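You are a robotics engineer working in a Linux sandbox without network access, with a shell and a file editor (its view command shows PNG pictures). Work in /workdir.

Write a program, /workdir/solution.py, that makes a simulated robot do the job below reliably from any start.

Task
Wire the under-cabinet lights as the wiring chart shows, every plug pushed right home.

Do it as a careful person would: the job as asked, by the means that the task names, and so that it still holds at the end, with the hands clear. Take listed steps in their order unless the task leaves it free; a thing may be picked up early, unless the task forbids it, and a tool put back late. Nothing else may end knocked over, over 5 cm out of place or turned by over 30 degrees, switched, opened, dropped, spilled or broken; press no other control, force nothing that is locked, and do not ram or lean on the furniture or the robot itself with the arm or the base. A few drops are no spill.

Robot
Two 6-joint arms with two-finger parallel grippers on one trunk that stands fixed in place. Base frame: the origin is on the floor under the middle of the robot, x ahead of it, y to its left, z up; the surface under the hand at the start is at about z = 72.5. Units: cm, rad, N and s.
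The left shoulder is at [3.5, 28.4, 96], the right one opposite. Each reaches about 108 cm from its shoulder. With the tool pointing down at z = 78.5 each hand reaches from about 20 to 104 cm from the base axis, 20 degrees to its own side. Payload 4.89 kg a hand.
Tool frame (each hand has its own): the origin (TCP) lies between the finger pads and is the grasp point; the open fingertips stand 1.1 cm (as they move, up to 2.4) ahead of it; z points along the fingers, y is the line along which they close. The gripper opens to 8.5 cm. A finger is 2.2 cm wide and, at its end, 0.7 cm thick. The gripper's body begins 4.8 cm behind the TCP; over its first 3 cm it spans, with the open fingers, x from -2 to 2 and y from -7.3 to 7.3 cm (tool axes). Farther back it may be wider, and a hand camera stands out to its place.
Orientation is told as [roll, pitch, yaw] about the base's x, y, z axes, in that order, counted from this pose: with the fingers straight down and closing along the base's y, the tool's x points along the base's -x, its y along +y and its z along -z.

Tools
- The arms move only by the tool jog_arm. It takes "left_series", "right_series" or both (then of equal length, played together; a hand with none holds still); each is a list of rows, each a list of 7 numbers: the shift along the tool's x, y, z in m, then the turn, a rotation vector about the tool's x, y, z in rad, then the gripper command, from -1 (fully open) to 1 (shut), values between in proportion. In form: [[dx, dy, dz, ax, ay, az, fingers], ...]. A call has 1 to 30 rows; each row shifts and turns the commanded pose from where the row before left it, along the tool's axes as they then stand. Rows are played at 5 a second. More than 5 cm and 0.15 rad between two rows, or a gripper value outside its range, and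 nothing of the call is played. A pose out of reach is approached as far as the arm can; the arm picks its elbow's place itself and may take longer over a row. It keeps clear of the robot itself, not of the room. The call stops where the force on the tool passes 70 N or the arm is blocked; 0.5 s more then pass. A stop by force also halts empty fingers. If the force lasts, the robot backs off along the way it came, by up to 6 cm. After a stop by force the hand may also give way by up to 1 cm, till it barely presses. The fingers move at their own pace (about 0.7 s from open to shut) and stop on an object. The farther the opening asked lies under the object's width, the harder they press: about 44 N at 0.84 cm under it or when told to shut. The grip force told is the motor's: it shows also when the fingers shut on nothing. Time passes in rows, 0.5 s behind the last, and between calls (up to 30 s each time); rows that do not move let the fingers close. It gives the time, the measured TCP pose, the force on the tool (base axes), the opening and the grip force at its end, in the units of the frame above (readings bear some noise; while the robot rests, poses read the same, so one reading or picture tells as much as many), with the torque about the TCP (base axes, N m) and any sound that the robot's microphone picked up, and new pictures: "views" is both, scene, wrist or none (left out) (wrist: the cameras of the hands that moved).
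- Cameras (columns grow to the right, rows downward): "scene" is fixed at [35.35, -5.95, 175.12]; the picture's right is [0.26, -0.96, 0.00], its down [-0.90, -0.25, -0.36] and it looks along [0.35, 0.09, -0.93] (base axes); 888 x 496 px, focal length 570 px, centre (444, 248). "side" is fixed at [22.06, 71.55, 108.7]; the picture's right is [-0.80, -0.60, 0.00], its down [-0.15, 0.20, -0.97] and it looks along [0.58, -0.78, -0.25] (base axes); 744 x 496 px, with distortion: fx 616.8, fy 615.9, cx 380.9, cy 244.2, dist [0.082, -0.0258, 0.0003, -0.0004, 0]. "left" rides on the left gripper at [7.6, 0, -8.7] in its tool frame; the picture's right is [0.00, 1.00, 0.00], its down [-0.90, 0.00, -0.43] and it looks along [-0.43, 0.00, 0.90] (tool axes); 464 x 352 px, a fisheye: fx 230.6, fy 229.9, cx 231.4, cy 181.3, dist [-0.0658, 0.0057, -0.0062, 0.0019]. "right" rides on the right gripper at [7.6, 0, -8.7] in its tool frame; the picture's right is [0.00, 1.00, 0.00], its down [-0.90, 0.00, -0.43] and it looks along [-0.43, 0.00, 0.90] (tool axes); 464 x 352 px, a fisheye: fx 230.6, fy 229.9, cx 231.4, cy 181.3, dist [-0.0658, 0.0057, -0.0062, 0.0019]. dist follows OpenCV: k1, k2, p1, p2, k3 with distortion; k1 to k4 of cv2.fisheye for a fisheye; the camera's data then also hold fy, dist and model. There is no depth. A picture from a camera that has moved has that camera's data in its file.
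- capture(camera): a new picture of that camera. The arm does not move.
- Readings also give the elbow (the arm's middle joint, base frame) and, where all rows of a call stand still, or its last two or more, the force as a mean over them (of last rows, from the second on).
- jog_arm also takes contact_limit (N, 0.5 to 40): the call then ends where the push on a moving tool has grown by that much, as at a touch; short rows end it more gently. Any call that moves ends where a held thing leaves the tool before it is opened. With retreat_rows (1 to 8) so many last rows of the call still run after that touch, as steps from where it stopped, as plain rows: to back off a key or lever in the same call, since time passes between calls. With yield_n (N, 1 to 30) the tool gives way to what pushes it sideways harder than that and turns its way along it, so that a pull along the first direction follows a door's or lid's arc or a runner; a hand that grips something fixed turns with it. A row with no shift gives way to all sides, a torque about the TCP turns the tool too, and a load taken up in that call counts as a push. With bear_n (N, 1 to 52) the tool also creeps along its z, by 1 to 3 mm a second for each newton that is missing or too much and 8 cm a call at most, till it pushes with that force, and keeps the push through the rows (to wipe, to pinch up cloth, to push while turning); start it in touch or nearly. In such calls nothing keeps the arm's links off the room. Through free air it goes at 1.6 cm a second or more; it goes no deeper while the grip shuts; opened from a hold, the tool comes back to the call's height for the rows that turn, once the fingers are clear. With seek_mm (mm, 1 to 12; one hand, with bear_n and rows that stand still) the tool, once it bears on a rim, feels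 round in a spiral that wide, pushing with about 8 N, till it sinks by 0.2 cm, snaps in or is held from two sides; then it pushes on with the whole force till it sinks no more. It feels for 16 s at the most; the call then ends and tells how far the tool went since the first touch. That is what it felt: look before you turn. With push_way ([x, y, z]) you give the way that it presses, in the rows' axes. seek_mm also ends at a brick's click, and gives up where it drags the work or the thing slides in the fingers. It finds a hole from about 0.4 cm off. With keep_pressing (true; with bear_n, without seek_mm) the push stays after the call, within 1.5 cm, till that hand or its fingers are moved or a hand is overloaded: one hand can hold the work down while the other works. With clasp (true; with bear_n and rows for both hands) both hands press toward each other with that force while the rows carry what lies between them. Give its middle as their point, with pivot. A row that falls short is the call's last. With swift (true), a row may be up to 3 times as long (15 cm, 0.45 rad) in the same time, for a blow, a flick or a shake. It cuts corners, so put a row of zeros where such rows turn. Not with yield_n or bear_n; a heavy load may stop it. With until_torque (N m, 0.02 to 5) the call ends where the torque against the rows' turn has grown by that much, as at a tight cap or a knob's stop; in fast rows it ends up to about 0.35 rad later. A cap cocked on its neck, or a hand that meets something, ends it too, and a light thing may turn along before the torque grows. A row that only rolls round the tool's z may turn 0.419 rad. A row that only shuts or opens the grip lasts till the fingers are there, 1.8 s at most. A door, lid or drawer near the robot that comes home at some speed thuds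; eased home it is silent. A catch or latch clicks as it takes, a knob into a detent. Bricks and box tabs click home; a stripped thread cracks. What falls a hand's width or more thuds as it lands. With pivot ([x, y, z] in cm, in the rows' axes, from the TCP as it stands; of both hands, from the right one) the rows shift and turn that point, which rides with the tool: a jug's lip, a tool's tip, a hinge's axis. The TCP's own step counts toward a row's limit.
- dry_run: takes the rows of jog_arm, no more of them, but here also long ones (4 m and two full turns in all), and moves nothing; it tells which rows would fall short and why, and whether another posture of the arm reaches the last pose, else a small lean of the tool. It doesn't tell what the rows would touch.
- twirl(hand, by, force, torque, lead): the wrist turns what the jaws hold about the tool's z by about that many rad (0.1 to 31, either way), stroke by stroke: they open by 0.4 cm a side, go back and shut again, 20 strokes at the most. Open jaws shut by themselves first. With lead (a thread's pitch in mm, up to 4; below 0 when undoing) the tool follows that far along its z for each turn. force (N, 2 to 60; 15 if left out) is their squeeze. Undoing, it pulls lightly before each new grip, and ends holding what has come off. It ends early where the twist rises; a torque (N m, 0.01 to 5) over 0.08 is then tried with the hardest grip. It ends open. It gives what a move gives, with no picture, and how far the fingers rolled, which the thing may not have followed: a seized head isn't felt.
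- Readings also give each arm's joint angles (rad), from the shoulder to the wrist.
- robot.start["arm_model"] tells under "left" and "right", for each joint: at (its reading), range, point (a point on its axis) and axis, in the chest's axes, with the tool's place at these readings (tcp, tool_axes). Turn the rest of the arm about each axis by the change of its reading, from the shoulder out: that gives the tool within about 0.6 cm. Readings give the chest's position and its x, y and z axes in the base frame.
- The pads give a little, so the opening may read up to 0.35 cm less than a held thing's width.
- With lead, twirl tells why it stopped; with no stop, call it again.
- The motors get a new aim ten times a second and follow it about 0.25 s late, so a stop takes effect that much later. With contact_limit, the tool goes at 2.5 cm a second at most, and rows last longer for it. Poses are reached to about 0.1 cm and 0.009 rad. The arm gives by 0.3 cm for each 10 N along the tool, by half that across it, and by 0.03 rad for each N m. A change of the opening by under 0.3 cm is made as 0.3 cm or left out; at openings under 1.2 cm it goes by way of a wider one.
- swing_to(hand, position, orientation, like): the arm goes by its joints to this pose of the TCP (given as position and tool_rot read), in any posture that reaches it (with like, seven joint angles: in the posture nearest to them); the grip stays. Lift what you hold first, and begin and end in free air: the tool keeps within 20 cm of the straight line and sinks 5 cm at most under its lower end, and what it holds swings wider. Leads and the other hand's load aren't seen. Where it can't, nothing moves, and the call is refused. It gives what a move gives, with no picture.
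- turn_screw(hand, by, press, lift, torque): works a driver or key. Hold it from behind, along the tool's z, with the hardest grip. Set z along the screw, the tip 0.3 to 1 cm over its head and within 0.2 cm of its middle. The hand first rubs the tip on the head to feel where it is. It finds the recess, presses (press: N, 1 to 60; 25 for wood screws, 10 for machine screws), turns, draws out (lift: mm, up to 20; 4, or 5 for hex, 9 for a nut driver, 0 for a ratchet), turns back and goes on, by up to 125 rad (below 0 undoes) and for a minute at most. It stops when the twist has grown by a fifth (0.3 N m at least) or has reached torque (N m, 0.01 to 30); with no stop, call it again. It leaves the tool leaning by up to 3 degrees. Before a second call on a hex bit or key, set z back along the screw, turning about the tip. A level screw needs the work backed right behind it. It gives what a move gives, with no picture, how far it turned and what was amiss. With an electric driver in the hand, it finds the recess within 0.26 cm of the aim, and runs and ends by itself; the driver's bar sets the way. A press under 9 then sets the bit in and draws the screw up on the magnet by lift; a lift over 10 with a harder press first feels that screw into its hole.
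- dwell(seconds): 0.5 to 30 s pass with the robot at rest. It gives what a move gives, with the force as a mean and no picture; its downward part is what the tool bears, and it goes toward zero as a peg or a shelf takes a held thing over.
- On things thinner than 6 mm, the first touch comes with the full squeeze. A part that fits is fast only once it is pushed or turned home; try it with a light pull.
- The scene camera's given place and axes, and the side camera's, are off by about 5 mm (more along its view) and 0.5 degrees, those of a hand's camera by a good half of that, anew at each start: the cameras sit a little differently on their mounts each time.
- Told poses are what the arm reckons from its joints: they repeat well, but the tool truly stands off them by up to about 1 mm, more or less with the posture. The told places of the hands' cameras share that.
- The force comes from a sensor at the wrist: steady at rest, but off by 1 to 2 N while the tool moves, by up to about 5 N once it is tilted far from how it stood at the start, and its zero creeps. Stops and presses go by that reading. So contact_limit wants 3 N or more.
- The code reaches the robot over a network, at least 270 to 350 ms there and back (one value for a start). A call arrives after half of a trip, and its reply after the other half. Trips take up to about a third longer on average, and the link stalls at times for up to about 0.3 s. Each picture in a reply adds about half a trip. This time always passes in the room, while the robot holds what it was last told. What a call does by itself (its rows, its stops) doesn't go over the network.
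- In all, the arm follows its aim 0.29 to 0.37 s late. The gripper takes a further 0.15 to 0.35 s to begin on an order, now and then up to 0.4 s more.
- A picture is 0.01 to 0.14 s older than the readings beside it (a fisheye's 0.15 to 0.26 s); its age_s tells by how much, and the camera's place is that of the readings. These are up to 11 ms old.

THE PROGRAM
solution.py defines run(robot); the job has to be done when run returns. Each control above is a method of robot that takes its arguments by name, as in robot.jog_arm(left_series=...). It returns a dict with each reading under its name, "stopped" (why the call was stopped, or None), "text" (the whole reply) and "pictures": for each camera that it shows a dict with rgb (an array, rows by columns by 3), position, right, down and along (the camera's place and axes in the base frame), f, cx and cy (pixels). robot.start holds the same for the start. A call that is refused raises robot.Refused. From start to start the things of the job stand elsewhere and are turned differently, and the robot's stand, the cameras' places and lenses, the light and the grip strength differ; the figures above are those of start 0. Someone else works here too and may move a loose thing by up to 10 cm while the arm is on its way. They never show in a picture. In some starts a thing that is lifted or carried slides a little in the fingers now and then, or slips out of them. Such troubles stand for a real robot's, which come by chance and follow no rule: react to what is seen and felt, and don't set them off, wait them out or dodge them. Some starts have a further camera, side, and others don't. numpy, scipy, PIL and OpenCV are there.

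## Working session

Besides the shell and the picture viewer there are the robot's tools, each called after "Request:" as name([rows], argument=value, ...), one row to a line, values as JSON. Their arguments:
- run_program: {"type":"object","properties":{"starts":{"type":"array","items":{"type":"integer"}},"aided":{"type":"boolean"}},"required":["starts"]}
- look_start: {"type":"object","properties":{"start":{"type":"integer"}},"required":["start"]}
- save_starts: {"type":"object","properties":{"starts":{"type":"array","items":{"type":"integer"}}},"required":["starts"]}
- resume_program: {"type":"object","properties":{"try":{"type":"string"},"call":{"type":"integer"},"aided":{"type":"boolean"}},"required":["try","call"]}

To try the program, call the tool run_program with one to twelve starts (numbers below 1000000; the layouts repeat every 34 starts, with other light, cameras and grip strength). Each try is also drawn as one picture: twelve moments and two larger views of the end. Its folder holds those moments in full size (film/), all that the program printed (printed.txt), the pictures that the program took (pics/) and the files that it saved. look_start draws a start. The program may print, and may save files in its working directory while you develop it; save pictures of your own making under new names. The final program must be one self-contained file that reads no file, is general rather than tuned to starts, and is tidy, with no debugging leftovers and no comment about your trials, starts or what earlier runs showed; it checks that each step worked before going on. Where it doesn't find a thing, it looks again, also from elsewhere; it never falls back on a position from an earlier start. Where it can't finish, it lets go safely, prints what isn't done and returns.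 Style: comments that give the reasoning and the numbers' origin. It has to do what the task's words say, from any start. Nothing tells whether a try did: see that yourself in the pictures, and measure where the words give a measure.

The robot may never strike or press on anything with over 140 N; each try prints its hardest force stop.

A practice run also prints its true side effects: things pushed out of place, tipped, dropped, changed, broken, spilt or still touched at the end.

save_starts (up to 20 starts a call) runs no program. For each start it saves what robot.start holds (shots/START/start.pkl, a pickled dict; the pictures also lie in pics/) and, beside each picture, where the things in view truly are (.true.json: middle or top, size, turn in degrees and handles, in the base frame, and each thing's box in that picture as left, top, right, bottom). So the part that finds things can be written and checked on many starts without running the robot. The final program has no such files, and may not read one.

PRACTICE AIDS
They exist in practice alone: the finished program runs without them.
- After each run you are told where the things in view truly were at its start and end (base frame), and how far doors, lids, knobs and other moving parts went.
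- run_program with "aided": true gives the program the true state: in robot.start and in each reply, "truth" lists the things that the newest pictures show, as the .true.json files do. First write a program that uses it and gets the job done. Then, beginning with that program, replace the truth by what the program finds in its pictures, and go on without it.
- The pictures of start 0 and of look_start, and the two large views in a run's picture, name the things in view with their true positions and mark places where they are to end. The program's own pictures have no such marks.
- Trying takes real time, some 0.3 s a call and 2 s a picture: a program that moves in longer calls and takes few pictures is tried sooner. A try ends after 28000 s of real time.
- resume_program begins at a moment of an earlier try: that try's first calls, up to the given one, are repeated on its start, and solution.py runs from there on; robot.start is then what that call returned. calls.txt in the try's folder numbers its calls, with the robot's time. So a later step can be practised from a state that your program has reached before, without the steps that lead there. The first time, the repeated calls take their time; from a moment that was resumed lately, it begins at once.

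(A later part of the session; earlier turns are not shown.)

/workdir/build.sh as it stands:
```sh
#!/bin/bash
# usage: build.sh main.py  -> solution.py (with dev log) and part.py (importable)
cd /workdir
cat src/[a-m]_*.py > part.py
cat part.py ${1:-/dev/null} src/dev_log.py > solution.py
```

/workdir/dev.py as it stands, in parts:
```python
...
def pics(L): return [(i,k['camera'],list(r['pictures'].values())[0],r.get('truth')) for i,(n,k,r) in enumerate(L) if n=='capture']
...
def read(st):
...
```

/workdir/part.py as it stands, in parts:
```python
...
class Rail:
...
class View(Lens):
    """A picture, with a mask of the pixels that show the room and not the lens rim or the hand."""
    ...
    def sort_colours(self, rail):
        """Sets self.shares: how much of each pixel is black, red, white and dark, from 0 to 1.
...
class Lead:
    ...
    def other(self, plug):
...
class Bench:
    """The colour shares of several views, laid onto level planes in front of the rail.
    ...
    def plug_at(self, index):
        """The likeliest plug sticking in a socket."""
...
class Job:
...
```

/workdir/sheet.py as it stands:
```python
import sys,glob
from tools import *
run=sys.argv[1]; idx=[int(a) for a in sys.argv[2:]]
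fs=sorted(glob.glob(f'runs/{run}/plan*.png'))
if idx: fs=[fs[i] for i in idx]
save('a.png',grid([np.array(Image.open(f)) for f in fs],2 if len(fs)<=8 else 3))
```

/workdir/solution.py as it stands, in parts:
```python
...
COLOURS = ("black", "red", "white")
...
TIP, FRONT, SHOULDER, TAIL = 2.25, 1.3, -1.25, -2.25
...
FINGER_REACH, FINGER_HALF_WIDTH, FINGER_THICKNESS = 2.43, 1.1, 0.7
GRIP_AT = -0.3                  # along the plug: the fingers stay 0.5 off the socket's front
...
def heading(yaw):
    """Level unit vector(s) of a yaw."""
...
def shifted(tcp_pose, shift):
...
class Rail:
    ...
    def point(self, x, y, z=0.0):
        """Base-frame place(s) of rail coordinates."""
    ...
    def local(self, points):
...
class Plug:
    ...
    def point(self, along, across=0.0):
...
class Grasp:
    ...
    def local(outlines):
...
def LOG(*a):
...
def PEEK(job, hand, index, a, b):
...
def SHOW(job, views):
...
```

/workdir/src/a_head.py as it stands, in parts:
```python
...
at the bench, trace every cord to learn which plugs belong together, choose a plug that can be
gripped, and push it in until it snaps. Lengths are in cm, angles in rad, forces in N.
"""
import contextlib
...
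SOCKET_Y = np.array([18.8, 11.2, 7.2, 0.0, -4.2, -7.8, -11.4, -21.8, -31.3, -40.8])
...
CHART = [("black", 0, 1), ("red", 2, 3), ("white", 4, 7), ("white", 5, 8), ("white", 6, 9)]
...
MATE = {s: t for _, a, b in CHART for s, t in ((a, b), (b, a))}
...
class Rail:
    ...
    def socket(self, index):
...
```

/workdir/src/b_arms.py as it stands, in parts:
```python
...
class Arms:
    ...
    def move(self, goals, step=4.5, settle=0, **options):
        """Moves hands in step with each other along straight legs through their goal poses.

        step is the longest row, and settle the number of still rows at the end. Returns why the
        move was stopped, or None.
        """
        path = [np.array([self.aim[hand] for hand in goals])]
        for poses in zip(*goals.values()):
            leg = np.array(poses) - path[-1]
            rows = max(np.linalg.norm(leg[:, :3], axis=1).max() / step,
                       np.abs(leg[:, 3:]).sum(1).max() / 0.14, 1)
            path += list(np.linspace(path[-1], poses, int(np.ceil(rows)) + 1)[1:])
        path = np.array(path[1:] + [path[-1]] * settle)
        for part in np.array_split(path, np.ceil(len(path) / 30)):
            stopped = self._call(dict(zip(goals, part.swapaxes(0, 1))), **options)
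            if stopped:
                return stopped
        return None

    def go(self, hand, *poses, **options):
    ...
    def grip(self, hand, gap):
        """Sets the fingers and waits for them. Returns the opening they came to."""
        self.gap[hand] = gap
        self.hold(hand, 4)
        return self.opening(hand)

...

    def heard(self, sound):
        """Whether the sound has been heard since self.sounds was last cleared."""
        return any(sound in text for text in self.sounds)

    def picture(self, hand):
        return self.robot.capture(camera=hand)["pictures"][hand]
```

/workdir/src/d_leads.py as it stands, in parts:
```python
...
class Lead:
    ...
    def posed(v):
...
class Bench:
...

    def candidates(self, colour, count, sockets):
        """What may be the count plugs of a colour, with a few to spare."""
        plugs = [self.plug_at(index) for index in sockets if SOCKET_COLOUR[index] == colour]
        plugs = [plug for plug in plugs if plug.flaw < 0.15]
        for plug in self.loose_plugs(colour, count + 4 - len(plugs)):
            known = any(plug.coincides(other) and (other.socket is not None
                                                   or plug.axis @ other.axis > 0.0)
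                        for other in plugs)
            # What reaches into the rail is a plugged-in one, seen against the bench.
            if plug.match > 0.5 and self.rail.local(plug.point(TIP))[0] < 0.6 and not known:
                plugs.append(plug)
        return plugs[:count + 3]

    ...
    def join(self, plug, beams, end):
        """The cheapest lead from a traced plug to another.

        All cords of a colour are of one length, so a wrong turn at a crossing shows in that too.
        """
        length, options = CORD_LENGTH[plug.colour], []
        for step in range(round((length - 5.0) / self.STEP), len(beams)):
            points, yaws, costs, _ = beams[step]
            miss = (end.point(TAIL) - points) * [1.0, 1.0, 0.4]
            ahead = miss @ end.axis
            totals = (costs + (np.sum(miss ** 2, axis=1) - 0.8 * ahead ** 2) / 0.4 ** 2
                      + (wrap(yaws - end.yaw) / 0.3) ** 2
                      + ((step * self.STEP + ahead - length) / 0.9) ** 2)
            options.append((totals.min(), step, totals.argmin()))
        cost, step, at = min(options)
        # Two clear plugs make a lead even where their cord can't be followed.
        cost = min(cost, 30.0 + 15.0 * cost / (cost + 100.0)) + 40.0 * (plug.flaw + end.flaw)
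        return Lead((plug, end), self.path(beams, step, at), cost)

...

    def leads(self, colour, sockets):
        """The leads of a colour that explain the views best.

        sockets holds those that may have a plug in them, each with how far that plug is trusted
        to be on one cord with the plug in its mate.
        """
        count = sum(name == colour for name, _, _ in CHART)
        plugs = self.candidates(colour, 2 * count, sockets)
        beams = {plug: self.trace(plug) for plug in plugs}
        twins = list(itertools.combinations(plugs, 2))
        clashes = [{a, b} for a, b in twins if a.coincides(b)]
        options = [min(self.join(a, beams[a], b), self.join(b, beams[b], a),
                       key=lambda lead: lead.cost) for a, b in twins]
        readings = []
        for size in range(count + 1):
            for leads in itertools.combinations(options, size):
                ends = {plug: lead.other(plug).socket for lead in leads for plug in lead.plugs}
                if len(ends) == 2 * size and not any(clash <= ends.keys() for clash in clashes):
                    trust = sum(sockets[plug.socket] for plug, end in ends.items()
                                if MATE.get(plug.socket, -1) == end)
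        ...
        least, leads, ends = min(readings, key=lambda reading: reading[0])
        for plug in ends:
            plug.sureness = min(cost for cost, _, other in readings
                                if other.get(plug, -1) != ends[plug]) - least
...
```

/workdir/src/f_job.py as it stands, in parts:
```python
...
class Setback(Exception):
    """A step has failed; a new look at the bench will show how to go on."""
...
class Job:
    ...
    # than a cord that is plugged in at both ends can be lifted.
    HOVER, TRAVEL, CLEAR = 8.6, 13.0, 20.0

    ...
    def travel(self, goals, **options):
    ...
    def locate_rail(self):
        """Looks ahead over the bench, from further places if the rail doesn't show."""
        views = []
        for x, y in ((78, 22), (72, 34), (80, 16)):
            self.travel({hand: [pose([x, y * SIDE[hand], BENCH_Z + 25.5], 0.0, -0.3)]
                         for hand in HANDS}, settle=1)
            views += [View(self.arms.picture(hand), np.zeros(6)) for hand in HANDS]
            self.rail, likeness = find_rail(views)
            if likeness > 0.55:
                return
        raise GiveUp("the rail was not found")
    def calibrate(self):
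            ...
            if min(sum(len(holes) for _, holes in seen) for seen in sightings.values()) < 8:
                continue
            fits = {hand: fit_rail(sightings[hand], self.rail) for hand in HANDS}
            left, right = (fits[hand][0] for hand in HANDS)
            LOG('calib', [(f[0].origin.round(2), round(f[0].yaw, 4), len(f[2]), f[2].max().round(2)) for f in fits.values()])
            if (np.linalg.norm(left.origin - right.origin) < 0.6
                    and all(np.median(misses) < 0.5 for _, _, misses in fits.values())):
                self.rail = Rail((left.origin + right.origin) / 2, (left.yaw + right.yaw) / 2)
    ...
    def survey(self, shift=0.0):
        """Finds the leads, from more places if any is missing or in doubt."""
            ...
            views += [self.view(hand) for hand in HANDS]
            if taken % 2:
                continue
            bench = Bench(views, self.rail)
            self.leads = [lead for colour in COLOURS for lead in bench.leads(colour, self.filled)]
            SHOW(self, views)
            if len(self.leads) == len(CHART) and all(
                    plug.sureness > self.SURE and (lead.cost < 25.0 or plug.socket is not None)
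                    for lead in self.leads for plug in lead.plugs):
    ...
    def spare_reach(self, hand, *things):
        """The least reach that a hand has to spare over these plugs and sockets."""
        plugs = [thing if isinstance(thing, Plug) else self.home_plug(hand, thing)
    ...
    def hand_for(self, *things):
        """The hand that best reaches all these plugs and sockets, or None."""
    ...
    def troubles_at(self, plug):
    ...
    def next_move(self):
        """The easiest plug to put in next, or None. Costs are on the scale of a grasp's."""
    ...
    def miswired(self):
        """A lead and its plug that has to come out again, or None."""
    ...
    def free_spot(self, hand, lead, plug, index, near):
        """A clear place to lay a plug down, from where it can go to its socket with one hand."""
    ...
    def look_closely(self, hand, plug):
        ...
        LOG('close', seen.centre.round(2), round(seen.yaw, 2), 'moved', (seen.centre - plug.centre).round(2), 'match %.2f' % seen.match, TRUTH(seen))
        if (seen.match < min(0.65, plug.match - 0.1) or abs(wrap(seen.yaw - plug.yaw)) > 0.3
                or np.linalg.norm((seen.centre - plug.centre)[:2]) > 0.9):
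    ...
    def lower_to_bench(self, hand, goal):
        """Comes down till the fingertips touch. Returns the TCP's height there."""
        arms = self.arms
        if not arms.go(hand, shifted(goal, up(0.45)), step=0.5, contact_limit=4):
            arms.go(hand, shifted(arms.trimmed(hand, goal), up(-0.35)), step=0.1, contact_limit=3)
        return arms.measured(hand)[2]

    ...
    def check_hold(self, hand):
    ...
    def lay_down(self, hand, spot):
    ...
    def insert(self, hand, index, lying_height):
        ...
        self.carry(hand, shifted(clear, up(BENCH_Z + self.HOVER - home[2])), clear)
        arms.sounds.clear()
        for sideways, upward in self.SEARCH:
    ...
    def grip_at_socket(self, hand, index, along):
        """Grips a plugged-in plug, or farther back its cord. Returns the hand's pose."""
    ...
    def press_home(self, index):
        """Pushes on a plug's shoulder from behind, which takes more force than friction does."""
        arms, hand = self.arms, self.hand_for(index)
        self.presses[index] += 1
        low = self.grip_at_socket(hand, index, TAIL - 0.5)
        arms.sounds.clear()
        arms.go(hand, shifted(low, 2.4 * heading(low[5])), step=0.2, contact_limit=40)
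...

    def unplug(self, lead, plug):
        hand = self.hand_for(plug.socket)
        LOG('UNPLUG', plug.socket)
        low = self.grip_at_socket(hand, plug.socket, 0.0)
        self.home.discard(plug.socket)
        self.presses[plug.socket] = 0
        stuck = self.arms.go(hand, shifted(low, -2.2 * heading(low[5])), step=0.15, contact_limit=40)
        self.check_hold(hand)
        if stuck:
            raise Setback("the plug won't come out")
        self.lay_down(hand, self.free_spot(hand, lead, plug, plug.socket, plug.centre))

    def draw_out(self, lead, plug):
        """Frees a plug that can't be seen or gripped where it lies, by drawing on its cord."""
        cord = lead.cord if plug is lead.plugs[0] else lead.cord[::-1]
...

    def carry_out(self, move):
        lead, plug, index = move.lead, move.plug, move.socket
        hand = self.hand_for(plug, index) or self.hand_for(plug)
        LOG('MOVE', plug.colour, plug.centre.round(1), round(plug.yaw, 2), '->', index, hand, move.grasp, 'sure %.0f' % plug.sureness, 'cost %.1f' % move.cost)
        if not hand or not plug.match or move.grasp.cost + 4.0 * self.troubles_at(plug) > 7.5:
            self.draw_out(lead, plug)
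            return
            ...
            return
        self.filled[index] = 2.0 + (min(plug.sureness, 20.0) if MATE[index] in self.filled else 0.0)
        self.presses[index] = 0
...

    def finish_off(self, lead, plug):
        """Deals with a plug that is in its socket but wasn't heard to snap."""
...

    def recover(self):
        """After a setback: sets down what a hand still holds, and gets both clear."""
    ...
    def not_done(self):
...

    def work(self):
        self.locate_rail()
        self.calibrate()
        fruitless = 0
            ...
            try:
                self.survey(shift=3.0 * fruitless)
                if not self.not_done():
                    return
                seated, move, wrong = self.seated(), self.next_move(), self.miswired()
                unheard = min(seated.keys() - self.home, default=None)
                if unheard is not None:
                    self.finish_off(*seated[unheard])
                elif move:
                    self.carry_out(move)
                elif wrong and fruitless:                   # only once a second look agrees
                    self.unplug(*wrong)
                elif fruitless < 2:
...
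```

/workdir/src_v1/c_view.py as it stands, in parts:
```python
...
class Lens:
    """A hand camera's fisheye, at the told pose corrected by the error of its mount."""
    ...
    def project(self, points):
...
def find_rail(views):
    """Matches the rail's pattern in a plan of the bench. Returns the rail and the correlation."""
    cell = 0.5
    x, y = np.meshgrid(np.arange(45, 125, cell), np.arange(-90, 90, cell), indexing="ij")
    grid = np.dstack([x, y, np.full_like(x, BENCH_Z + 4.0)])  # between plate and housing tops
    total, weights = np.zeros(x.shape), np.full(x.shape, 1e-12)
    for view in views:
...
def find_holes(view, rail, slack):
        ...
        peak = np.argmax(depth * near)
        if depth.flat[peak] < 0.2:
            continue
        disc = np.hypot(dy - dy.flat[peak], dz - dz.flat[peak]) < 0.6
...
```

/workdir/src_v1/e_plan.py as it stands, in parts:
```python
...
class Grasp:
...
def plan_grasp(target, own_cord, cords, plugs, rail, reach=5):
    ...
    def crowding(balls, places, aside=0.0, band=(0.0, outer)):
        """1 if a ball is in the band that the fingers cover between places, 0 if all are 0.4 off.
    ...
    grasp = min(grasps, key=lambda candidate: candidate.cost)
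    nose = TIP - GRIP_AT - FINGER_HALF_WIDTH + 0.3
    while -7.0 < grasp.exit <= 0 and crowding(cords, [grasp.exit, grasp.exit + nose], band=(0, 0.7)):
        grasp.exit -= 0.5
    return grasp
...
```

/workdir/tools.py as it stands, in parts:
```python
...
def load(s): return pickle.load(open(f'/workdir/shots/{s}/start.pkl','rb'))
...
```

```bash
cd /workdir && cp -r src src_v2 && python - <<'E'
b=open('src/b_arms.py').read()
old=b[b.index("    def heard(self, sound):"):b.index("    def picture(self, hand):")]
new='''    def heard(self, sound):
        return any(sound in text for text in self.sounds)

    def forget(self, sound):
        self.sounds = [text for text in self.sounds if sound not in text]

'''
b=b.replace(old,new)
open('src/b_arms.py','w').write(b)

s=open('src/f_job.py').read()
s=s.replace("HOVER, TRAVEL, CLEAR = 8.6, 13.0, 20.0","HOVER, TRAVEL, CLEAR = 8.6, 13.0, 18.0")
s=s.replace("arms.sounds.clear()",'arms.forget("snap")')
old=s[s.index("    def unplug(self, lead, plug):"):s.index("    def draw_out(self, lead, plug):")]
new='''    def unplug(self, lead, plug):
        arms, hand = self.arms, self.hand_for(plug.socket)
        LOG('UNPLUG', plug.socket)
        low = self.grip_at_socket(hand, plug.socket, 0.0)
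        self.home.discard(plug.socket)
        self.presses[plug.socket] = 0
        stuck = arms.go(hand, shifted(low, -2.2 * heading(low[5])), step=0.15, contact_limit=40)
        arms.forget("pop")
        self.check_hold(hand)
        if stuck:
            raise Setback("the plug won't come out")
        self.lay_down(hand, self.free_spot(hand, lead, plug, plug.socket, plug.centre))

'''
s=s.replace(old,new)
old=s[s.index("    def finish_off(self, lead, plug):"):s.index("    def recover(self):")]
new='''    def take_stock(self):
        """Brings self.home up to date after a survey."""
        seated = self.seated()
        # A pop means that a tug has unlatched a plug. If none has come out, it may be any.
        if self.arms.heard("pop") and self.home <= seated.keys():
            self.presses.update(dict.fromkeys(self.home, 1))
            self.home.clear()
        self.arms.forget("pop")
        # One that gives no snap when pressed hard, and is in as far as the views can tell, is home.
        self.home |= {index for index, (_, plug) in seated.items() if self.presses[index] >= 2
                      and self.rail.local(plug.point(FRONT))[0] > -0.25}

'''
s=s.replace(old,new)
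old=s[s.index("                self.survey(shift=3.0 * fruitless)"):s.index("                elif move:\n")]
new='''                self.survey(shift=3.0 * fruitless)
                self.take_stock()
                if not self.not_done():
                    return
                seated, move, wrong = self.seated(), self.next_move(), self.miswired()
                unlatched = min(seated.keys() - self.home, default=None)
                if unlatched is not None and self.presses[unlatched] < 2:
                    self.press_home(unlatched)
                elif unlatched is not None:
                    self.unplug(*seated[unlatched])
'''
s=s.replace(old,new)
open('src/f_job.py','w').write(s)
E
cat > final.sh <<'E'
#!/bin/bash
# builds the clean program
cd /workdir
cat src/[a-m]_*.py | grep -vE '^\s*(LOG|SHOW|PEEK)\(' > solution.py
python -c "import solution" && awk 'length>100 {print FILENAME": "FNR": "length}' solution.py
E
chmod +x final.sh; ./final.sh; python -m pyflakes solution.py 2>&1 | head; wc -l solution.py
python - <<'E'
import pickle
for run in ('016_start73','016_start69'):
    L=pickle.load(open(f'/workdir/runs/{run}/log.pkl','rb'))
    print([(r['t'],r['heard']) for n,k,r in L if r.get('heard') and r['heard']!='snap'])
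E
```

```text
solution.py: 754: 101
solution.py: 873: 102
python3.13: No module named pyflakes
1304 solution.py
[(928.1, 'pop')]
[]
```

```bash
cd /workdir && cat > src/x_faults2.py <<'E'


# ---- development only: injected faults ----
_next, _stock = Job.next_move, Job.take_stock
_cnt = {'wrong': 0, 'pop': 0}


def _next_move(self):
    m = _next(self)
    if m and not _cnt['wrong'] and m.plug.colour == 'white' and m.lead.other(m.plug).socket is not None:
        free = [s for s in ((4, 5, 6) if m.socket < 7 else (7, 8, 9)) if s != m.socket and s not in self.seated() and abs(SOCKET_Y[s] - SOCKET_Y[MATE[m.socket]]) < 29]
        if free:
            _cnt['wrong'] = 1; m.socket = free[0]; LOG('FAULT wrong socket', m.socket)
    return m


def _take_stock(self):
    if not _cnt['pop'] and not self.not_done():
        _cnt['pop'] = 1; self.arms.sounds.append('pop'); LOG('FAULT pop')
    _stock(self)


Job.next_move, Job.take_stock = _next_move, _take_stock
E
./build.sh src/x_faults2.py
```

```text
(no output)
```

Request:
run_program(starts=[132,133,134], aided=true)

```text
start 132: the program ran to its end; ended at 1154 s after 466 calls; force stops 0; side effects: none; picture: runs/021_start132/film.png
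truly, at the start (base frame, cm): black lead middle [65.4, 35.7, 72.8]; black plug middle [74.8, 36.0, 73.1], turned -107.0 degrees; black plug middle [73.0, 30.2, 73.1], turned -107.0 degrees; red lead middle [67.3, 18.0, 72.7]; red plug middle [76.5, 20.7, 73.1], turned -92.0 degrees; red plug middle [76.3, 14.7, 73.1], turned -92.0 degrees; white lead middle [63.5, 1.4, 72.8]; white plug middle [72.7, 8.8, 73.1], turned -76.0 degrees; white plug middle [75.1, -1.0, 73.1], turned -76.0 degrees; white lead middle [61.7, -1.8, 72.7]; white plug middle [72.7, 2.6, 73.1], turned -93.0 degrees; white plug middle [72.1, -7.4, 73.1], turned -93.0 degrees; white lead middle [65.6, -25.2, 72.7]; white plug middle [75.0, -18.0, 73.1], turned -77.0 degrees; white plug middle [77.2, -27.7, 73.1], turned -77.0 degrees
truly, at the end (base frame, cm): black lead middle [73.0, 25.1, 74.1]; black plug middle [81.7, 29.1, 75.6], turned -90.0 degrees; black plug middle [81.7, 21.4, 75.6], turned -89.0 degrees; red lead middle [72.8, 13.9, 74.1]; red plug middle [81.7, 17.5, 75.7], turned -90.0 degrees; red plug middle [81.7, 10.2, 75.7], turned -88.0 degrees; white lead middle [71.5, -3.1, 73.9]; white plug middle [81.7, 6.0, 75.7], turned -89.0 degrees; white plug middle [81.7, -11.5, 75.6], turned -92.0 degrees; white lead middle [72.5, -9.3, 73.9]; white plug middle [81.7, 2.4, 75.7], turned -89.0 degrees; white plug middle [81.7, -21.0, 75.7], turned -90.0 degrees; white lead middle [74.4, -15.8, 73.9]; white plug middle [81.7, -1.1, 75.7], turned -90.0 degrees; white plug middle [81.7, -30.5, 75.7], turned -90.0 degrees; wiring chart middle [107.5, -2.6, 85.8], turned -88.0 degrees
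All five leads are plugged in as the chart shows.
real 1233 s, cpu 183 s, surveys 26

start 133: the program ran to its end; ended at 1117 s after 440 calls; force stops 0; side effects: none; picture: runs/021_start133/film.png
truly, at the start (base frame, cm): black lead middle [73.8, 15.7, 72.8]; black plug middle [82.6, 18.9, 73.1], turned -88.0 degrees; black plug middle [82.8, 12.9, 73.1], turned -88.0 degrees; red lead middle [66.4, 0.7, 72.7]; red plug middle [75.2, 4.5, 73.1], turned -85.0 degrees; red plug middle [75.7, -1.4, 73.1], turned -85.0 degrees; white lead middle [66.0, -8.5, 72.7]; white plug middle [77.5, -5.7, 73.1], turned -98.0 degrees; white plug middle [75.7, -14.9, 73.1], turned -101.0 degrees; white lead middle [68.1, -19.8, 72.7]; white plug middle [80.1, -20.3, 73.1], turned -120.0 degrees; white plug middle [75.2, -29.0, 73.1], turned -115.0 degrees; white lead middle [66.2, -47.3, 72.7]; white plug middle [73.3, -37.9, 73.1], turned -62.0 degrees; white plug middle [78.0, -46.7, 73.1], turned -62.0 degrees
truly, at the end (base frame, cm): black lead middle [78.0, 10.1, 74.1]; black plug middle [86.7, 14.1, 75.6], turned -90.0 degrees; black plug middle [86.7, 6.5, 75.7], turned -89.0 degrees; red lead middle [77.8, -1.0, 74.1]; red plug middle [86.7, 2.5, 75.7], turned -90.0 degrees; red plug middle [86.7, -4.7, 75.6], turned -91.0 degrees; white lead middle [76.6, -17.4, 73.9]; white plug middle [86.7, -8.9, 75.7], turned -90.0 degrees; white plug middle [86.7, -26.5, 75.7], turned -90.0 degrees; white lead middle [79.4, -30.7, 73.9]; white plug middle [86.7, -16.1, 75.7], turned -90.0 degrees; white plug middle [86.7, -45.5, 75.7], turned -90.0 degrees; white lead middle [77.5, -24.3, 74.0]; white plug middle [86.7, -12.5, 75.7],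 turned -90.0 degrees; white plug middle [86.7, -36.0, 75.7], turned -90.0 degrees; wiring chart middle [112.5, -13.1, 85.8], turned -96.0 degrees
All five leads are plugged in as the chart shows.
real 1204 s, cpu 165 s, surveys 24

start 134: the program ran to its end; ended at 1418 s after 562 calls; force stops 0; side effects: none; picture: runs/021_start134/film.png
truly, at the start (base frame, cm): black lead middle [65.1, 31.3, 72.8]; black plug middle [73.3, 35.9, 73.1], turned -79.0 degrees; black plug middle [74.4, 30.0, 73.1], turned -79.0 degrees; red lead middle [57.8, 12.8, 72.9]; red plug middle [65.7, 18.1, 73.1], turned -75.0 degrees; red plug middle [67.4, 12.4, 73.1], turned -76.0 degrees; white lead middle [66.3, 10.8, 72.7]; white plug middle [76.8, 16.3, 73.1], turned -87.0 degrees; white plug middle [77.3, 6.4, 73.1], turned -88.0 degrees; white lead middle [56.2, 2.7, 72.7]; white plug middle [67.9, 4.2, 73.1], turned -103.0 degrees; white plug middle [65.2, -4.9, 73.1], turned -107.0 degrees; white lead middle [57.8, -21.0, 72.7]; white plug middle [64.0, -10.9, 73.1], turned -57.0 degrees; white plug middle [69.5, -19.3, 73.1], turned -57.0 degrees
truly, at the end (base frame, cm): black lead middle [73.1, 25.2, 74.1]; black plug middle [81.7, 29.1, 75.7], turned -90.0 degrees; black plug middle [81.7, 21.4, 75.7], turned -89.0 degrees; red lead middle [72.8, 13.7, 74.5]; red plug middle [81.7, 17.5, 75.7], turned -90.0 degrees; red plug middle [81.7, 10.3, 75.7], turned -90.0 degrees; white lead middle [72.7, -8.4, 74.1]; white plug middle [81.7, 2.4, 75.7], turned -89.0 degrees; white plug middle [81.7, -21.0, 75.7], turned -90.0 degrees; white lead middle [72.0, -4.5, 73.9]; white plug middle [81.7, 6.0, 75.7], turned -90.0 degrees; white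 plug middle [81.7, -11.5, 75.7], turned -90.0 degrees; white lead middle [74.4, -15.9, 73.9]; white plug middle [81.7, -1.1, 75.7], turned -90.0 degrees; white plug middle [81.7, -30.5, 75.7], turned -90.0 degrees; wiring chart middle [109.5, -5.7, 85.8], turned -100.0 degrees
All five leads are plugged in as the chart shows.
real 1579 s, cpu 231 s, surveys 32
```

```bash
cd /workdir && ./odd.sh 021_start132 021_start133 021_start134 | grep -vE "grip 1.2[01]|MOVE|close" | cut -c1-150
```

```text
== 021_start132
  421 c190 FAULT wrong socket 7
  498 c221 survey 9 4 margin 0.0 b55[.69@0-0.3 .00] r9[.86@2+0.3 .90@3+0.2] w5[.89@9-0.2 .88@6+0.0] w6[.89@7-0.0 .90@5+0.1] w6[.82 .93]
  512 c228 survey 10 8 margin 35.7 b6[.68@1+0.1 .71@0-0.2] r10[.88@2+0.3 .90@3+0.2] w5[.85@6-0.1 .93@9-0.1] w6[.87@5+0.1 .91@7-0.0] w5[.85 .92]
  512 c229 UNPLUG 7
  533 c234 HEARD pop
  533 c234 LAY [ 76.  -11.6  73.2]
  679 c297 DRAW [62.2 -0.8 72.7] -1.45 Grasp(entry=0, aside=0.0, exit=0, cost=(0.0)) by 10.4
  703 c304 grip 0.28 [62.11 -0.52 74.94 -0.    0.   -1.45] [ 0.1 -0.2 -0.3] 36.8 err(-2.37 -13.45 -0.42 a65 tilt 90)
  787 c342 FAULT pop
  808 c347 press 0.76 [ 0.57 -0.08 -0.18 -0.    0.03 -0.01] [ 3.1 -0.1  0.1] False
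  844 c362 press 0.8 [ 0.58 -0.09 -0.21  0.    0.03 -0.01] [ 2.6 -0.6  1.1] False
  881 c377 press 0.76 [ 0.47 -0.11 -0.11  0.01  0.03 -0.  ] [ 3.3 -0.6 -0.5] False
  918 c392 press 0.8 [ 0.76 -0.12 -0.2   0.    0.03 -0.  ] [ 4.4 -0.6  0. ] False
  955 c407 press 0.72 [ 0.42 -0.15 -0.11  0.01  0.04 -0.  ] [0.5 0.1 1.6] False
  990 c422 press 0.72 [ 0.3  -0.11 -0.01  0.01  0.03  0.  ] [-1.   0.3  2.2] False
 1028 c437 press 0.76 [ 0.41  0.08 -0.11 -0.01  0.03 -0.  ] [1.5 0.2 0.4] False
 1065 c452 press 0.72 [ 0.23  0.15 -0.22 -0.    0.03  0.01] [ 1.8 -1.2  0.4] False
 1101 c467 press 0.84 [ 0.79  0.07 -0.21 -0.01  0.03  0.  ] [-1.9  0.   2.3] False
 1137 c482 press 0.84 [ 0.63  0.05 -0.11 -0.    0.03  0.01] [ 2.7  2.2 -0.5] False
== 021_start133
   89 c45 FAULT wrong socket 8
  513 c221 UNPLUG 8
  534 c226 HEARD pop
  534 c226 LAY [ 80.9 -36.8  73.2]
  746 c314 FAULT pop
  765 c319 press 0.84 [ 0.67  0.04 -0.18  0.01  0.04 -0.  ] [-3.3  1.6  1.5] False
  800 c334 press 0.87 [ 0.67 -0.02 -0.18  0.01  0.03 -0.  ] [-2.   2.3  1.7] False
  837 c349 press 0.84 [ 0.69  0.07 -0.17  0.01  0.03 -0.  ] [-1.5  1.1  1.8] False
  873 c364 press 0.21 [-0.09  0.13 -0.1  -0.    0.04 -0.01] [-6.4 -1.9  3.5] False
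  910 c379 press 0.87 [ 0.93  0.07 -0.13 -0.01  0.04 -0.  ] [-4.3 -2.1  3.5] False
  947 c394 press 0.87 [ 0.9   0.08 -0.15 -0.01  0.03  0.  ] [-5.  -2.5  4.2] False
  986 c409 press 0.87 [ 0.91  0.04 -0.16 -0.    0.03  0.  ] [-2.1 -0.5  3.8] False
 1025 c424 press 0.84 [ 0.93  0.   -0.17 -0.    0.03  0.01] [-4.2 -1.6  4.3] False
 1063 c439 press 0.84 [ 0.93  0.04 -0.21 -0.    0.03 -0.  ] [-3.5 -2.2  3.3] False
 1100 c454 press 0.84 [ 0.91  0.05 -0.12  0.    0.03 -0.  ] [-4.2 -0.8  3.7] False
== 021_start134
  320 c142 FAULT wrong socket 4
  440 c192 survey 7 4 margin 4.4 b5[.68@0-0.0 .83@1+0.3] r7[.97 .94@3+0.3] w6[.95@9-0.1 .96@6+0.0] w4[.95@8-0.2 .90@4+0.0] w14[.74 .96]
  454 c199 survey 8 8 margin 17.2 b6[.80@1+0.3 .74@0+0.1] r6[.96 .94@3+0.2] w5[.93@6-0.1 .95@9-0.2] w5[.94@8-0.2 .92@4+0.0] w13[.94 .72]
  530 c232 UNPLUG 8
  551 c237 HEARD pop
  551 c237 LAY [ 76.  -21.7  73.1]
  634 c274 DRAW [65.2 15.7 72.6] 0.2 Grasp(entry=0, aside=0.0, exit=-0.5, cost=(0.0)) by 4.5
  657 c281 grip 0.23 [64.87 15.65 74.99 -0.   -0.    0.2 ] [ 0.  -0.5  0.3] 30.6 err(-11.52 1.65 -0.50 a9 tilt 90)
  679 c293 DRAW [65.3 15.5 72.6] 0.12 Grasp(entry=0, aside=0.0, exit=-1.0, cost=(0.0)) by 8.3
  702 c300 grip 0.27 [64.97 15.5  74.98 -0.   -0.01  0.12] [-0.1 -0.3  0.5] 30.5 err(-7.15 0.08 -0.61 a2 tilt 91)
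  785 c336 DRAW [64.4  0.7 72.7] -0.25 Grasp(entry=0, aside=0.0, exit=-1.5, cost=(0.0)) by 4.2
  807 c343 grip 0.27 [64.17  0.86 74.95  0.    0.   -0.25] [ 0.4 -0.9  0.6] 31.1 err(-9.39 -7.62 -0.41 a-55 tilt 90)
  842 c361 survey 17 8 margin 32.3 b6[.74@0-0.0 .81@1+0.2] r7[.92@3+0.2 .93@2+0.1] w5[.91@6-0.1 .93@9-0.2] w6[.95@7-0.1 .92@4+0.1] w16[.93@5+0.1 .66]
  842 c362 DRAW [60.5  5.4 72.9] 0.75 Grasp(entry=0, aside=0.0, exit=0, cost=(0.0)) by 10.0
  866 c369 grip 0.27 [60.29  5.19 74.98 -0.01 -0.    0.75] [ 0.8 -0.9  0.9] 30.9 err(-7.39 9.82 -0.20 a29 tilt 90)
  889 c381 DRAW [66.4  3.9 72.4] -0.2 Grasp(entry=0, aside=0.0, exit=-1.0, cost=(0.2048182275764014)) by 4.4
  911 c388 grip 0.27 [66.16  3.9  75.   -0.01  0.   -0.19] [ 0.  -0.9  0.6] 30.7 err(-10.90 0.62 -0.68 a10 tilt 90)
  932 c400 DRAW [60.2  7.5 72.7] 1.14 Grasp(entry=0, aside=0.0, exit=0, cost=(0.0)) by 8.7
  954 c407 grip 0.27 [60.05  7.23 74.98  0.   -0.    1.14] [ 0.6 -0.4  0.5] 30.8 err(-0.38 13.18 -0.42 a61 tilt 90)
 1043 c444 FAULT pop
 1063 c449 press 0.86 [ 0.71 -0.05 -0.09  0.    0.03 -0.  ] [-5.1 -0.9  3.7] False
 1101 c464 press 0.9 [ 0.73 -0.08 -0.21  0.01  0.03  0.01] [-3.2  0.1  2.7] False
 1138 c479 press 0.86 [ 0.73 -0.06 -0.2   0.    0.04 -0.  ] [-4.6  0.1  3.8] False
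 1177 c494 press 0.86 [ 0.71 -0.08 -0.2   0.    0.03 -0.  ] [-3.9  1.1  2.9] False
 1214 c509 press 0.9 [ 0.72 -0.08 -0.07  0.    0.03  0.  ] [-3.7  0.   3.7] False
 1251 c524 press 0.9 [ 0.73 -0.09 -0.13  0.    0.03 -0.  ] [-4.1  0.6  3. ] False
 1290 c539 press 0.9 [ 0.85  0.08 -0.15 -0.    0.04 -0.  ] [-4.1 -2.2  1.6] False
 1326 c554 press 0.86 [ 0.85  0.05 -0.13  0.    0.03  0.01] [-3.9 -2.2  2.6] False
 1364 c569 press 0.86 [ 0.88  0.07 -0.15 -0.    0.04 -0.  ] [-3.6 -1.2  3.6] False
 1401 c584 press 0.9 [ 0.91  0.09 -0.16 -0.    0.04 -0.  ] [-4.3 -1.   3. ] False
```

```bash
cd /workdir && cat > t8.py <<'E'
import pickle, glob, sys, numpy as np
from part import *
np.set_printoptions(suppress=True, precision=2, linewidth=200)
def states(f):
    L=pickle.load(open(f,'rb')); pics=[]
    for name,kw,r in L[1:]:
        if name=='capture': pics.append((kw['camera'],r['pictures'][kw['camera']]))
        if name=='state':
            rail=Rail(*r['rail'])
            yield r,rail,(lambda p=pics[-r['views']:],r=r,rail=rail:[View(x,r['mounts'][h]).sort_colours(rail) for h,x in p])
if __name__=='__main__':
    for r,rail,mk in states('runs/021_start132/log.pkl'):
        if 5<=r['n']<=12:
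            B=Bench.__new__(Bench); B.views,B.rail=mk(),rail
            print(r['n'],r['views'],[(i,round(B.plug_at(i).match,2)) for i in (0,1)], sorted(r['filled']))
E
python t8.py; python sheet.py 021_start132 9 10
```

```text
5 4 [(0, np.float64(0.66)), (1, np.float64(0.81))] [0, 1, 2, 3, 9]
6 4 [(0, np.float64(0.66)), (1, np.float64(0.79))] [0, 1, 2, 3, 6, 9]
7 4 [(0, np.float64(0.69)), (1, np.float64(0.82))] [0, 1, 2, 3, 5, 6, 9]
8 4 [(0, np.float64(0.68)), (1, np.float64(0.79))] [0, 1, 2, 3, 5, 6, 7, 9]
9 4 [(0, np.float64(0.69)), (1, np.float64(0.5))] [0, 1, 2, 3, 5, 6, 7, 9]
10 8 [(0, np.float64(0.71)), (1, np.float64(0.68))] [0, 1, 2, 3, 5, 6, 7, 9]
11 4 [(0, np.float64(0.66)), (1, np.float64(0.8))] [0, 1, 2, 3, 5, 6, 7, 9]
12 4 [(0, np.float64(0.7)), (1, np.float64(0.82))] [0, 1, 2, 3, 5, 6, 7, 8, 9]
```

View /workdir/tmp/a.png

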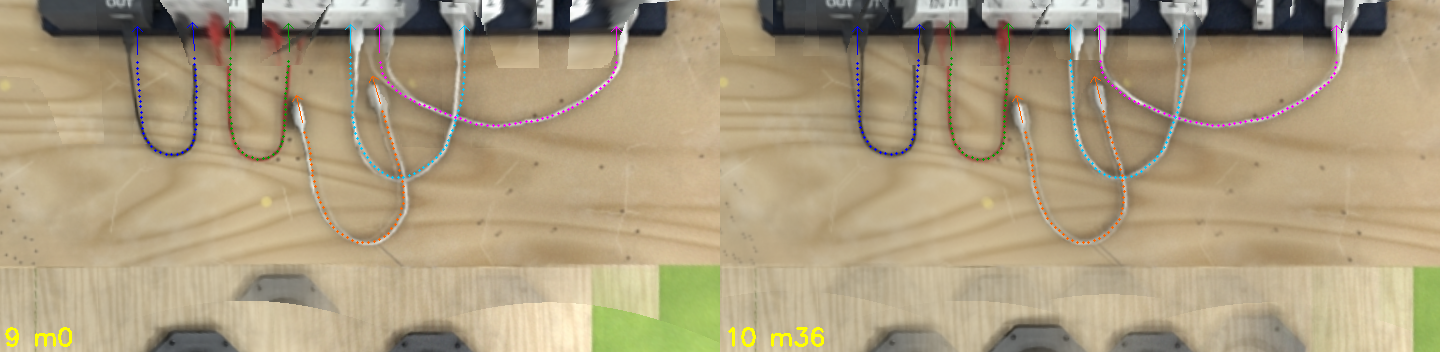

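```bash
cd /workdir && python - <<'E'
d=open('src/d_leads.py').read()
d=d.replace('''    def candidates(self, colour, count, sockets):''','''    def candidates(self, colour, count, sockets, latched):''')
d=d.replace('''        plugs = [plug for plug in plugs if plug.flaw < 0.15]
''','''        plugs = [plug for plug in plugs if plug.flaw < 0.15 or plug.socket in latched]
''')
d=d.replace('''    def leads(self, colour, sockets):''','''    def leads(self, colour, sockets, latched):''')
d=d.replace('''        to be on one cord with the plug in its mate.
''','''        to be on one cord with the plug in its mate. Those in latched are known to have one,
        however faintly it shows.
''')
d=d.replace("self.candidates(colour, 2 * count, sockets)","self.candidates(colour, 2 * count, sockets, latched)")
open('src/d_leads.py','w').write(d)

s=open('src/f_job.py').read()
s=s.replace('''        views = []
        for taken, lookout in enumerate(self.LOOKOUTS, 1):
            places = self.rail.point(np.add(lookout[::2], -shift), np.add(lookout[1::2], shift), 23.0)
''','''        views, latched = [], set() if self.arms.heard("pop") else self.home
        for taken, lookout in enumerate(self.LOOKOUTS, 1):
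            x, y = np.reshape(lookout, (2, 2)).T
            places = self.rail.point(x - shift, y + shift, 23.0)
''')
s=s.replace('''            self.leads = [lead for colour in COLOURS for lead in bench.leads(colour, self.filled)]
''','''            self.leads = [lead for colour in COLOURS
                          for lead in bench.leads(colour, self.filled, latched)]
''')
old=s[s.index("        # A pop means that a tug"):s.index("        # One that gives no snap")]
new='''        if self.arms.heard("pop"):
            # A tug has unlatched a plug. If none is seen to have come out, it may be any.
            suspects = self.home - seated.keys() or self.home
            self.presses.update(dict.fromkeys(suspects, 1))
            self.home = self.home - suspects
            self.arms.forget("pop")
'''
s=s.replace(old,new)
open('src/f_job.py','w').write(s)

e=open('src/e_plan.py').read()
e=e.replace('''    nose = TIP - GRIP_AT - FINGER_HALF_WIDTH + 0.3
    while -7.0 < grasp.exit <= 0 and crowding(cords, [grasp.exit, grasp.exit + nose], band=(0, 0.7)):
''','''    # The plug's nose sticks out ahead of the fingers: back it out from under any cord.
    nose = np.array([0.0, TIP - GRIP_AT - FINGER_HALF_WIDTH + 0.3])
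    while -7.0 < grasp.exit <= 0 and crowding(cords, grasp.exit + nose, band=(0.0, 0.7)):
''')
open('src/e_plan.py','w').write(e)
E
./final.sh; python - <<'E'
import ast,re
src=open('/workdir/solution.py').read(); t=ast.parse(src)
names=set()
for n in ast.walk(t):
    if isinstance(n,(ast.FunctionDef,ast.ClassDef)): names.add(n.name)
    if isinstance(n,ast.Name) and isinstance(n.ctx,ast.Store): names.add(n.id)
    if isinstance(n,ast.alias): names.add((n.asname or n.name).split('.')[-1])
    if isinstance(n,ast.arg): names.add(n.arg)
    if isinstance(n,ast.Attribute) and isinstance(n.ctx,ast.Store): names.add(n.attr)
print('used once:',[n for n in sorted(names) if len(re.findall(r'\b'+re.escape(n)+r'\b',src))<2])
E
grep -nE "LOG|SHOW|TRUTH|PEEK|truth|open\(|start[0-9 ]|trial|tries|runs" solution.py
```

```text
used once: ['run']
375:        trial = Rail(v[:3], v[3])
376:        return np.array([Lens(picture, v[4:]).project(trial.socket(index)) - pixel
382:    start = np.r_[rail.origin, rail.yaw, np.zeros(6)]
594:        A beam search. A step costs 1 where no thin line of the colour runs its way, and more
804:    # cord shows whichever way it runs. The last two are for when something is in doubt.
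1085:            start = arms.aim[hand]
1121:            start = arms.aim[hand]
1298:        raise GiveUp("too many tries")
```

```bash
cd /workdir && python - <<'E'
def edit(path, pairs):
    s=open(path).read()
    for a,b in pairs:
        assert s.count(a)==1,(path,a,s.count(a))
        s=s.replace(a,b)
    open(path,'w').write(s)

edit('src/a_head.py',[
('''gripped, and push it in until it snaps. Lengths are in cm, angles in rad, forces in N.
''','''gripped, and push it in until it snaps. The job ends when a last look shows every lead between
its two sockets and every plug is known to be home.

Lengths are in cm, angles in rad, forces in N.
''')])
edit('src/b_arms.py',[
('''        step is the longest row, and settle the number of still rows at the end. Returns why the
        move was stopped, or None.
''','''        step is the longest row (jog_arm allows 5, and a turn of 0.15), and settle the number of
        still rows at the end. Returns why the move was stopped, or None.
'''),
('''        """Sets the fingers and waits for them. Returns the opening they came to."""''',
 '''        """Sets the fingers and waits out their lag and travel. Returns the opening they came to."""'''.replace(" they came to","")),
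])
edit('src/c_view.py',[
('''    """Matches the rail's pattern in a plan of the bench. Returns the rail and the correlation."""
''','''    """Matches the rail's pattern in a plan of the bench. Returns the rail and the correlation.

    The plan covers all that the arms can reach of the bench; near views count most in it.
    """
'''),
('''        if depth.flat[peak] < 0.2:
''','''        if depth.flat[peak] < 0.2:                          # too faint for a hole
'''),
('''        trial = Rail(v[:3], v[3])
        return np.array([Lens(picture, v[4:]).project(trial.socket(index)) - pixel
''','''        posed = Rail(v[:3], v[3])
        return np.array([Lens(picture, v[4:]).project(posed.socket(index)) - pixel
''')])
edit('src/d_leads.py',[
('''        All cords of a colour are of one length, so a wrong turn at a crossing shows in that too.
''','''        All cords of a colour are of one length, so a wrong turn at a crossing shows in that too.
        A true path meets the tail within a cord's width and 0.3 rad, and about a step of its length.
'''.replace("and about a step of its length","at about that length")),
('''        for plug in ends:
            plug.sureness''','''        # A plug's socket follows from its twin's, so only readings that differ in that matter.
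        for plug in ends:
            plug.sureness''')])
edit('src/f_job.py',[
('''            if likeness > 0.55:
''','''            if likeness > 0.55:     # nothing else here has the rail's row of white on dark
'''),
('''                continue
            fits = {hand''','''                continue            # too few holes to fix the fit's ten unknowns well
            fits = {hand'''),
('''            if (np.linalg.norm(left.origin - right.origin) < 0.6
''','''            # The hands have to agree within a hole's width, and the holes fit to half a pixel.
            if (np.linalg.norm(left.origin - right.origin) < 0.6
'''),
('''            if taken % 2:
                continue
''','''            if taken % 2:           # it takes two lookouts to cover the bench
                continue
'''),
('''            if len(self.leads) == len(CHART) and all(
''','''            # A cost of 25 is half a cord unseen: too little to plan the fingers' way by.
            if len(self.leads) == len(CHART) and all(
'''),
('''        """The least reach that a hand has to spare over these plugs and sockets."""''',
 '''        """The least reach that a hand has over these plugs and sockets, less the model's error."""'''),
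('''        if (seen.match < min(0.65, plug.match - 0.1) or''','''        # A survey is off by less than this, so anything more is another thing or a moved one.
        if (seen.match < min(0.65, plug.match - 0.1) or'''),
('''        """Comes down till the fingertips touch. Returns the TCP's height there."""
''','''        """Comes down till the fingertips touch. Returns the TCP's height there.

        The last bit goes slowly, since a stop takes effect 0.3 s late.
        """
'''),
('''        """Pushes on a plug's shoulder from behind, which takes more force than friction does."""
''','''        """Pushes on a plug's tapered tail from behind, which takes more force than friction does.

        40 is the highest contact limit; with the stop's lag that passes a push fit's 45.
        """
'''),
('''    def unplug(self, lead, plug):
''','''    def unplug(self, lead, plug):
        """Draws a plug back by its barrel's length and the arm's give, and lays it down."""
'''),
('''    def carry_out(self, move):
''','''    def carry_out(self, move):
        """Puts a plug into its socket, or failing that where it can be taken from next time."""
'''),
('''        if not hand or not plug.match or move.grasp.cost + 4.0 * self.troubles_at(plug) > 7.5:
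''','''        # From a cost of 8 a finger would land on something; two failed grasps count as much.
        if not hand or not plug.match or move.grasp.cost + 4.0 * self.troubles_at(plug) > 7.5:
'''),
('''        self.filled[index] = 2.0 +''','''        # Hanging cords cross more than lying ones, so what was seen of this pairing is kept.
        self.filled[index] = 2.0 +'''),
('''    def work(self):
''','''    def work(self):
        """Looks and then takes one step, over and over, so that each step's outcome is seen."""
'''),
])
E
./final.sh; sed -n '/^    def survey/,/^    # ---- planning/p;/^    def carry_out/,$p' solution.py
```

```text
    def survey(self, shift=0.0):
        """Finds the leads, from more places if any is missing or in doubt."""
        views, latched = [], set() if self.arms.heard("pop") else self.home
        for taken, lookout in enumerate(self.LOOKOUTS, 1):
            x, y = np.reshape(lookout, (2, 2)).T
            places = self.rail.point(x - shift, y + shift, 23.0)
            self.travel({hand: [pose(place, self.rail.yaw, 0.1)]
                         for hand, place in zip(HANDS, places)}, settle=1)
            views += [self.view(hand) for hand in HANDS]
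            if taken % 2:           # it takes two lookouts to cover the bench
                continue
            bench = Bench(views, self.rail)
            self.leads = [lead for colour in COLOURS
                          for lead in bench.leads(colour, self.filled, latched)]
            # A cost of 25 is half a cord unseen: too little to plan the fingers' way by.
            if len(self.leads) == len(CHART) and all(
                    plug.sureness > self.SURE and (lead.cost < 25.0 or plug.socket is not None)
                    for lead in self.leads for plug in lead.plugs):
                return

    # ---- planning ----
    def carry_out(self, move):
        """Puts a plug into its socket, or failing that where it can be taken from next time."""
        lead, plug, index = move.lead, move.plug, move.socket
        hand = self.hand_for(plug, index) or self.hand_for(plug)
        # From a cost of 8 a finger would land on something; two failed grasps count as much.
        if not hand or not plug.match or move.grasp.cost + 4.0 * self.troubles_at(plug) > 7.5:
            self.draw_out(lead, plug)
            return
        height = self.pick_up(hand, plug, move.grasp)
        # Only the white leads can be mixed up. Laid elsewhere, a plug shows which cord is its own.
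        doubtful = plug.colour == "white" and plug.sureness < self.SURE / 2 and self.doubts < 4
        self.doubts += doubtful
        if doubtful or not self.hand_for(plug, index):
            near = self.rail.socket(index) - 10.0 * heading(self.rail.yaw)
            self.lay_down(hand, self.free_spot(hand, lead, plug, index, near))
            return
        try:
            entered = self.insert(hand, index, height)
        except Snag:
            entered = False
        if not entered:         # it may sit askew in the fingers: a new grip will set that right
            self.lay_down(hand, self.free_spot(hand, lead, plug, index, plug.centre))
            return
        # Hanging cords cross more than lying ones, so what was seen of this pairing is kept.
        self.filled[index] = 2.0 + (min(plug.sureness, 20.0) if MATE[index] in self.filled else 0.0)
        self.presses[index] = 0
        self.home.discard(index)
        if self.arms.heard("snap"):
            self.home.add(index)
        self.let_go(hand)

    def take_stock(self):
        """Brings self.home up to date after a survey."""
        seated = self.seated()
        if self.arms.heard("pop"):
            # A tug has unlatched a plug. If none is seen to have come out, it may be any.
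            suspects = self.home - seated.keys() or self.home
            self.presses.update(dict.fromkeys(suspects, 1))
            self.home = self.home - suspects
            self.arms.forget("pop")
        # One that gives no snap when pressed hard, and is in as far as the views can tell, is home.
        self.home |= {index for index, (_, plug) in seated.items() if self.presses[index] >= 2
                      and self.rail.local(plug.point(FRONT))[0] > -0.25}

    def recover(self):
        """After a setback: sets down what a hand still holds, and gets both clear."""
        for hand in HANDS:
            if self.arms.gap[hand] < OPEN and self.arms.opening(hand) > CORD_WIDTHS[0]:
                low = self.at_height(hand, FINGER_REACH)
                if self.arms.aim[hand][2] > low[2] + 0.5:
                    self.lower_to_bench(hand, low)
            self.let_go(hand)

    def not_done(self):
        taken = self.seated()
        return [f"{colour} lead from {SOCKET_NAMES[a]} to {SOCKET_NAMES[b]}"
                for colour, a, b in CHART
                if not ({a, b} <= self.home & taken.keys() and taken[a][0] is taken[b][0])]

    def work(self):
        """Looks and then takes one step, over and over, so that each step's outcome is seen."""
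        self.locate_rail()
        self.calibrate()
        fruitless = 0
        for _ in range(self.ROUNDS):
            try:
                self.survey(shift=3.0 * fruitless)
                self.take_stock()
                if not self.not_done():
                    return
                seated, move, wrong = self.seated(), self.next_move(), self.miswired()
                unlatched = min(seated.keys() - self.home, default=None)
                if unlatched is not None and self.presses[unlatched] < 2:
                    self.press_home(unlatched)
                elif unlatched is not None:
                    self.unplug(*seated[unlatched])
                elif move:
                    self.carry_out(move)
                elif wrong and fruitless:                   # only once a second look agrees
                    self.unplug(*wrong)
                elif fruitless < 2:
                    fruitless += 1
                    continue
                else:
                    raise GiveUp("not all leads were found")
            except Setback as setback:
                print(f"Trying again: {setback}.")
                self.recover()
            fruitless = 0
        raise GiveUp("too many tries")


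def run(robot):
    job = Job(robot)
    try:
        job.work()
        print("All five leads are plugged in as the chart shows.")
    except (GiveUp, Setback, robot.Refused) as reason:
        print(f"Stopped: {reason}. Not done: {'; '.join(job.not_done())}.")
        with contextlib.suppress(GiveUp):
            job.recover()
```

```bash
cd /workdir && python - <<'E'
s=open('src/f_job.py').read()
a='''        self.presses[index] += 1
        low = self.grip_at_socket(hand, index, TAIL - 0.5)
'''
b='''        presses = self.presses[index]
        self.presses[index] = np.inf        # unless its tail is found, it sags and has to come out
        low = self.grip_at_socket(hand, index, TAIL - 0.5)
        self.presses[index] = presses + 1
'''
assert a in s; s=s.replace(a,b)
a="if self.presses[index] >= 2\n"; assert a in s
s=s.replace(a,"if self.presses[index] == 2\n")
open('src/f_job.py','w').write(s)
E
./final.sh; md5sum solution.py; cp solution.py tmp/final_v1.py; python -c "
print([(s,s%34) for s in (5001,5004,5007,5010,5013,5016,5019,5022,5025,5028,5031,5034)])"
```

```text
2b04033c6f7b42e28f60b93b493c7b24  solution.py
[(5001, 3), (5004, 6), (5007, 9), (5010, 12), (5013, 15), (5016, 18), (5019, 21), (5022, 24), (5025, 27), (5028, 30), (5031, 33), (5034, 2)]
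```

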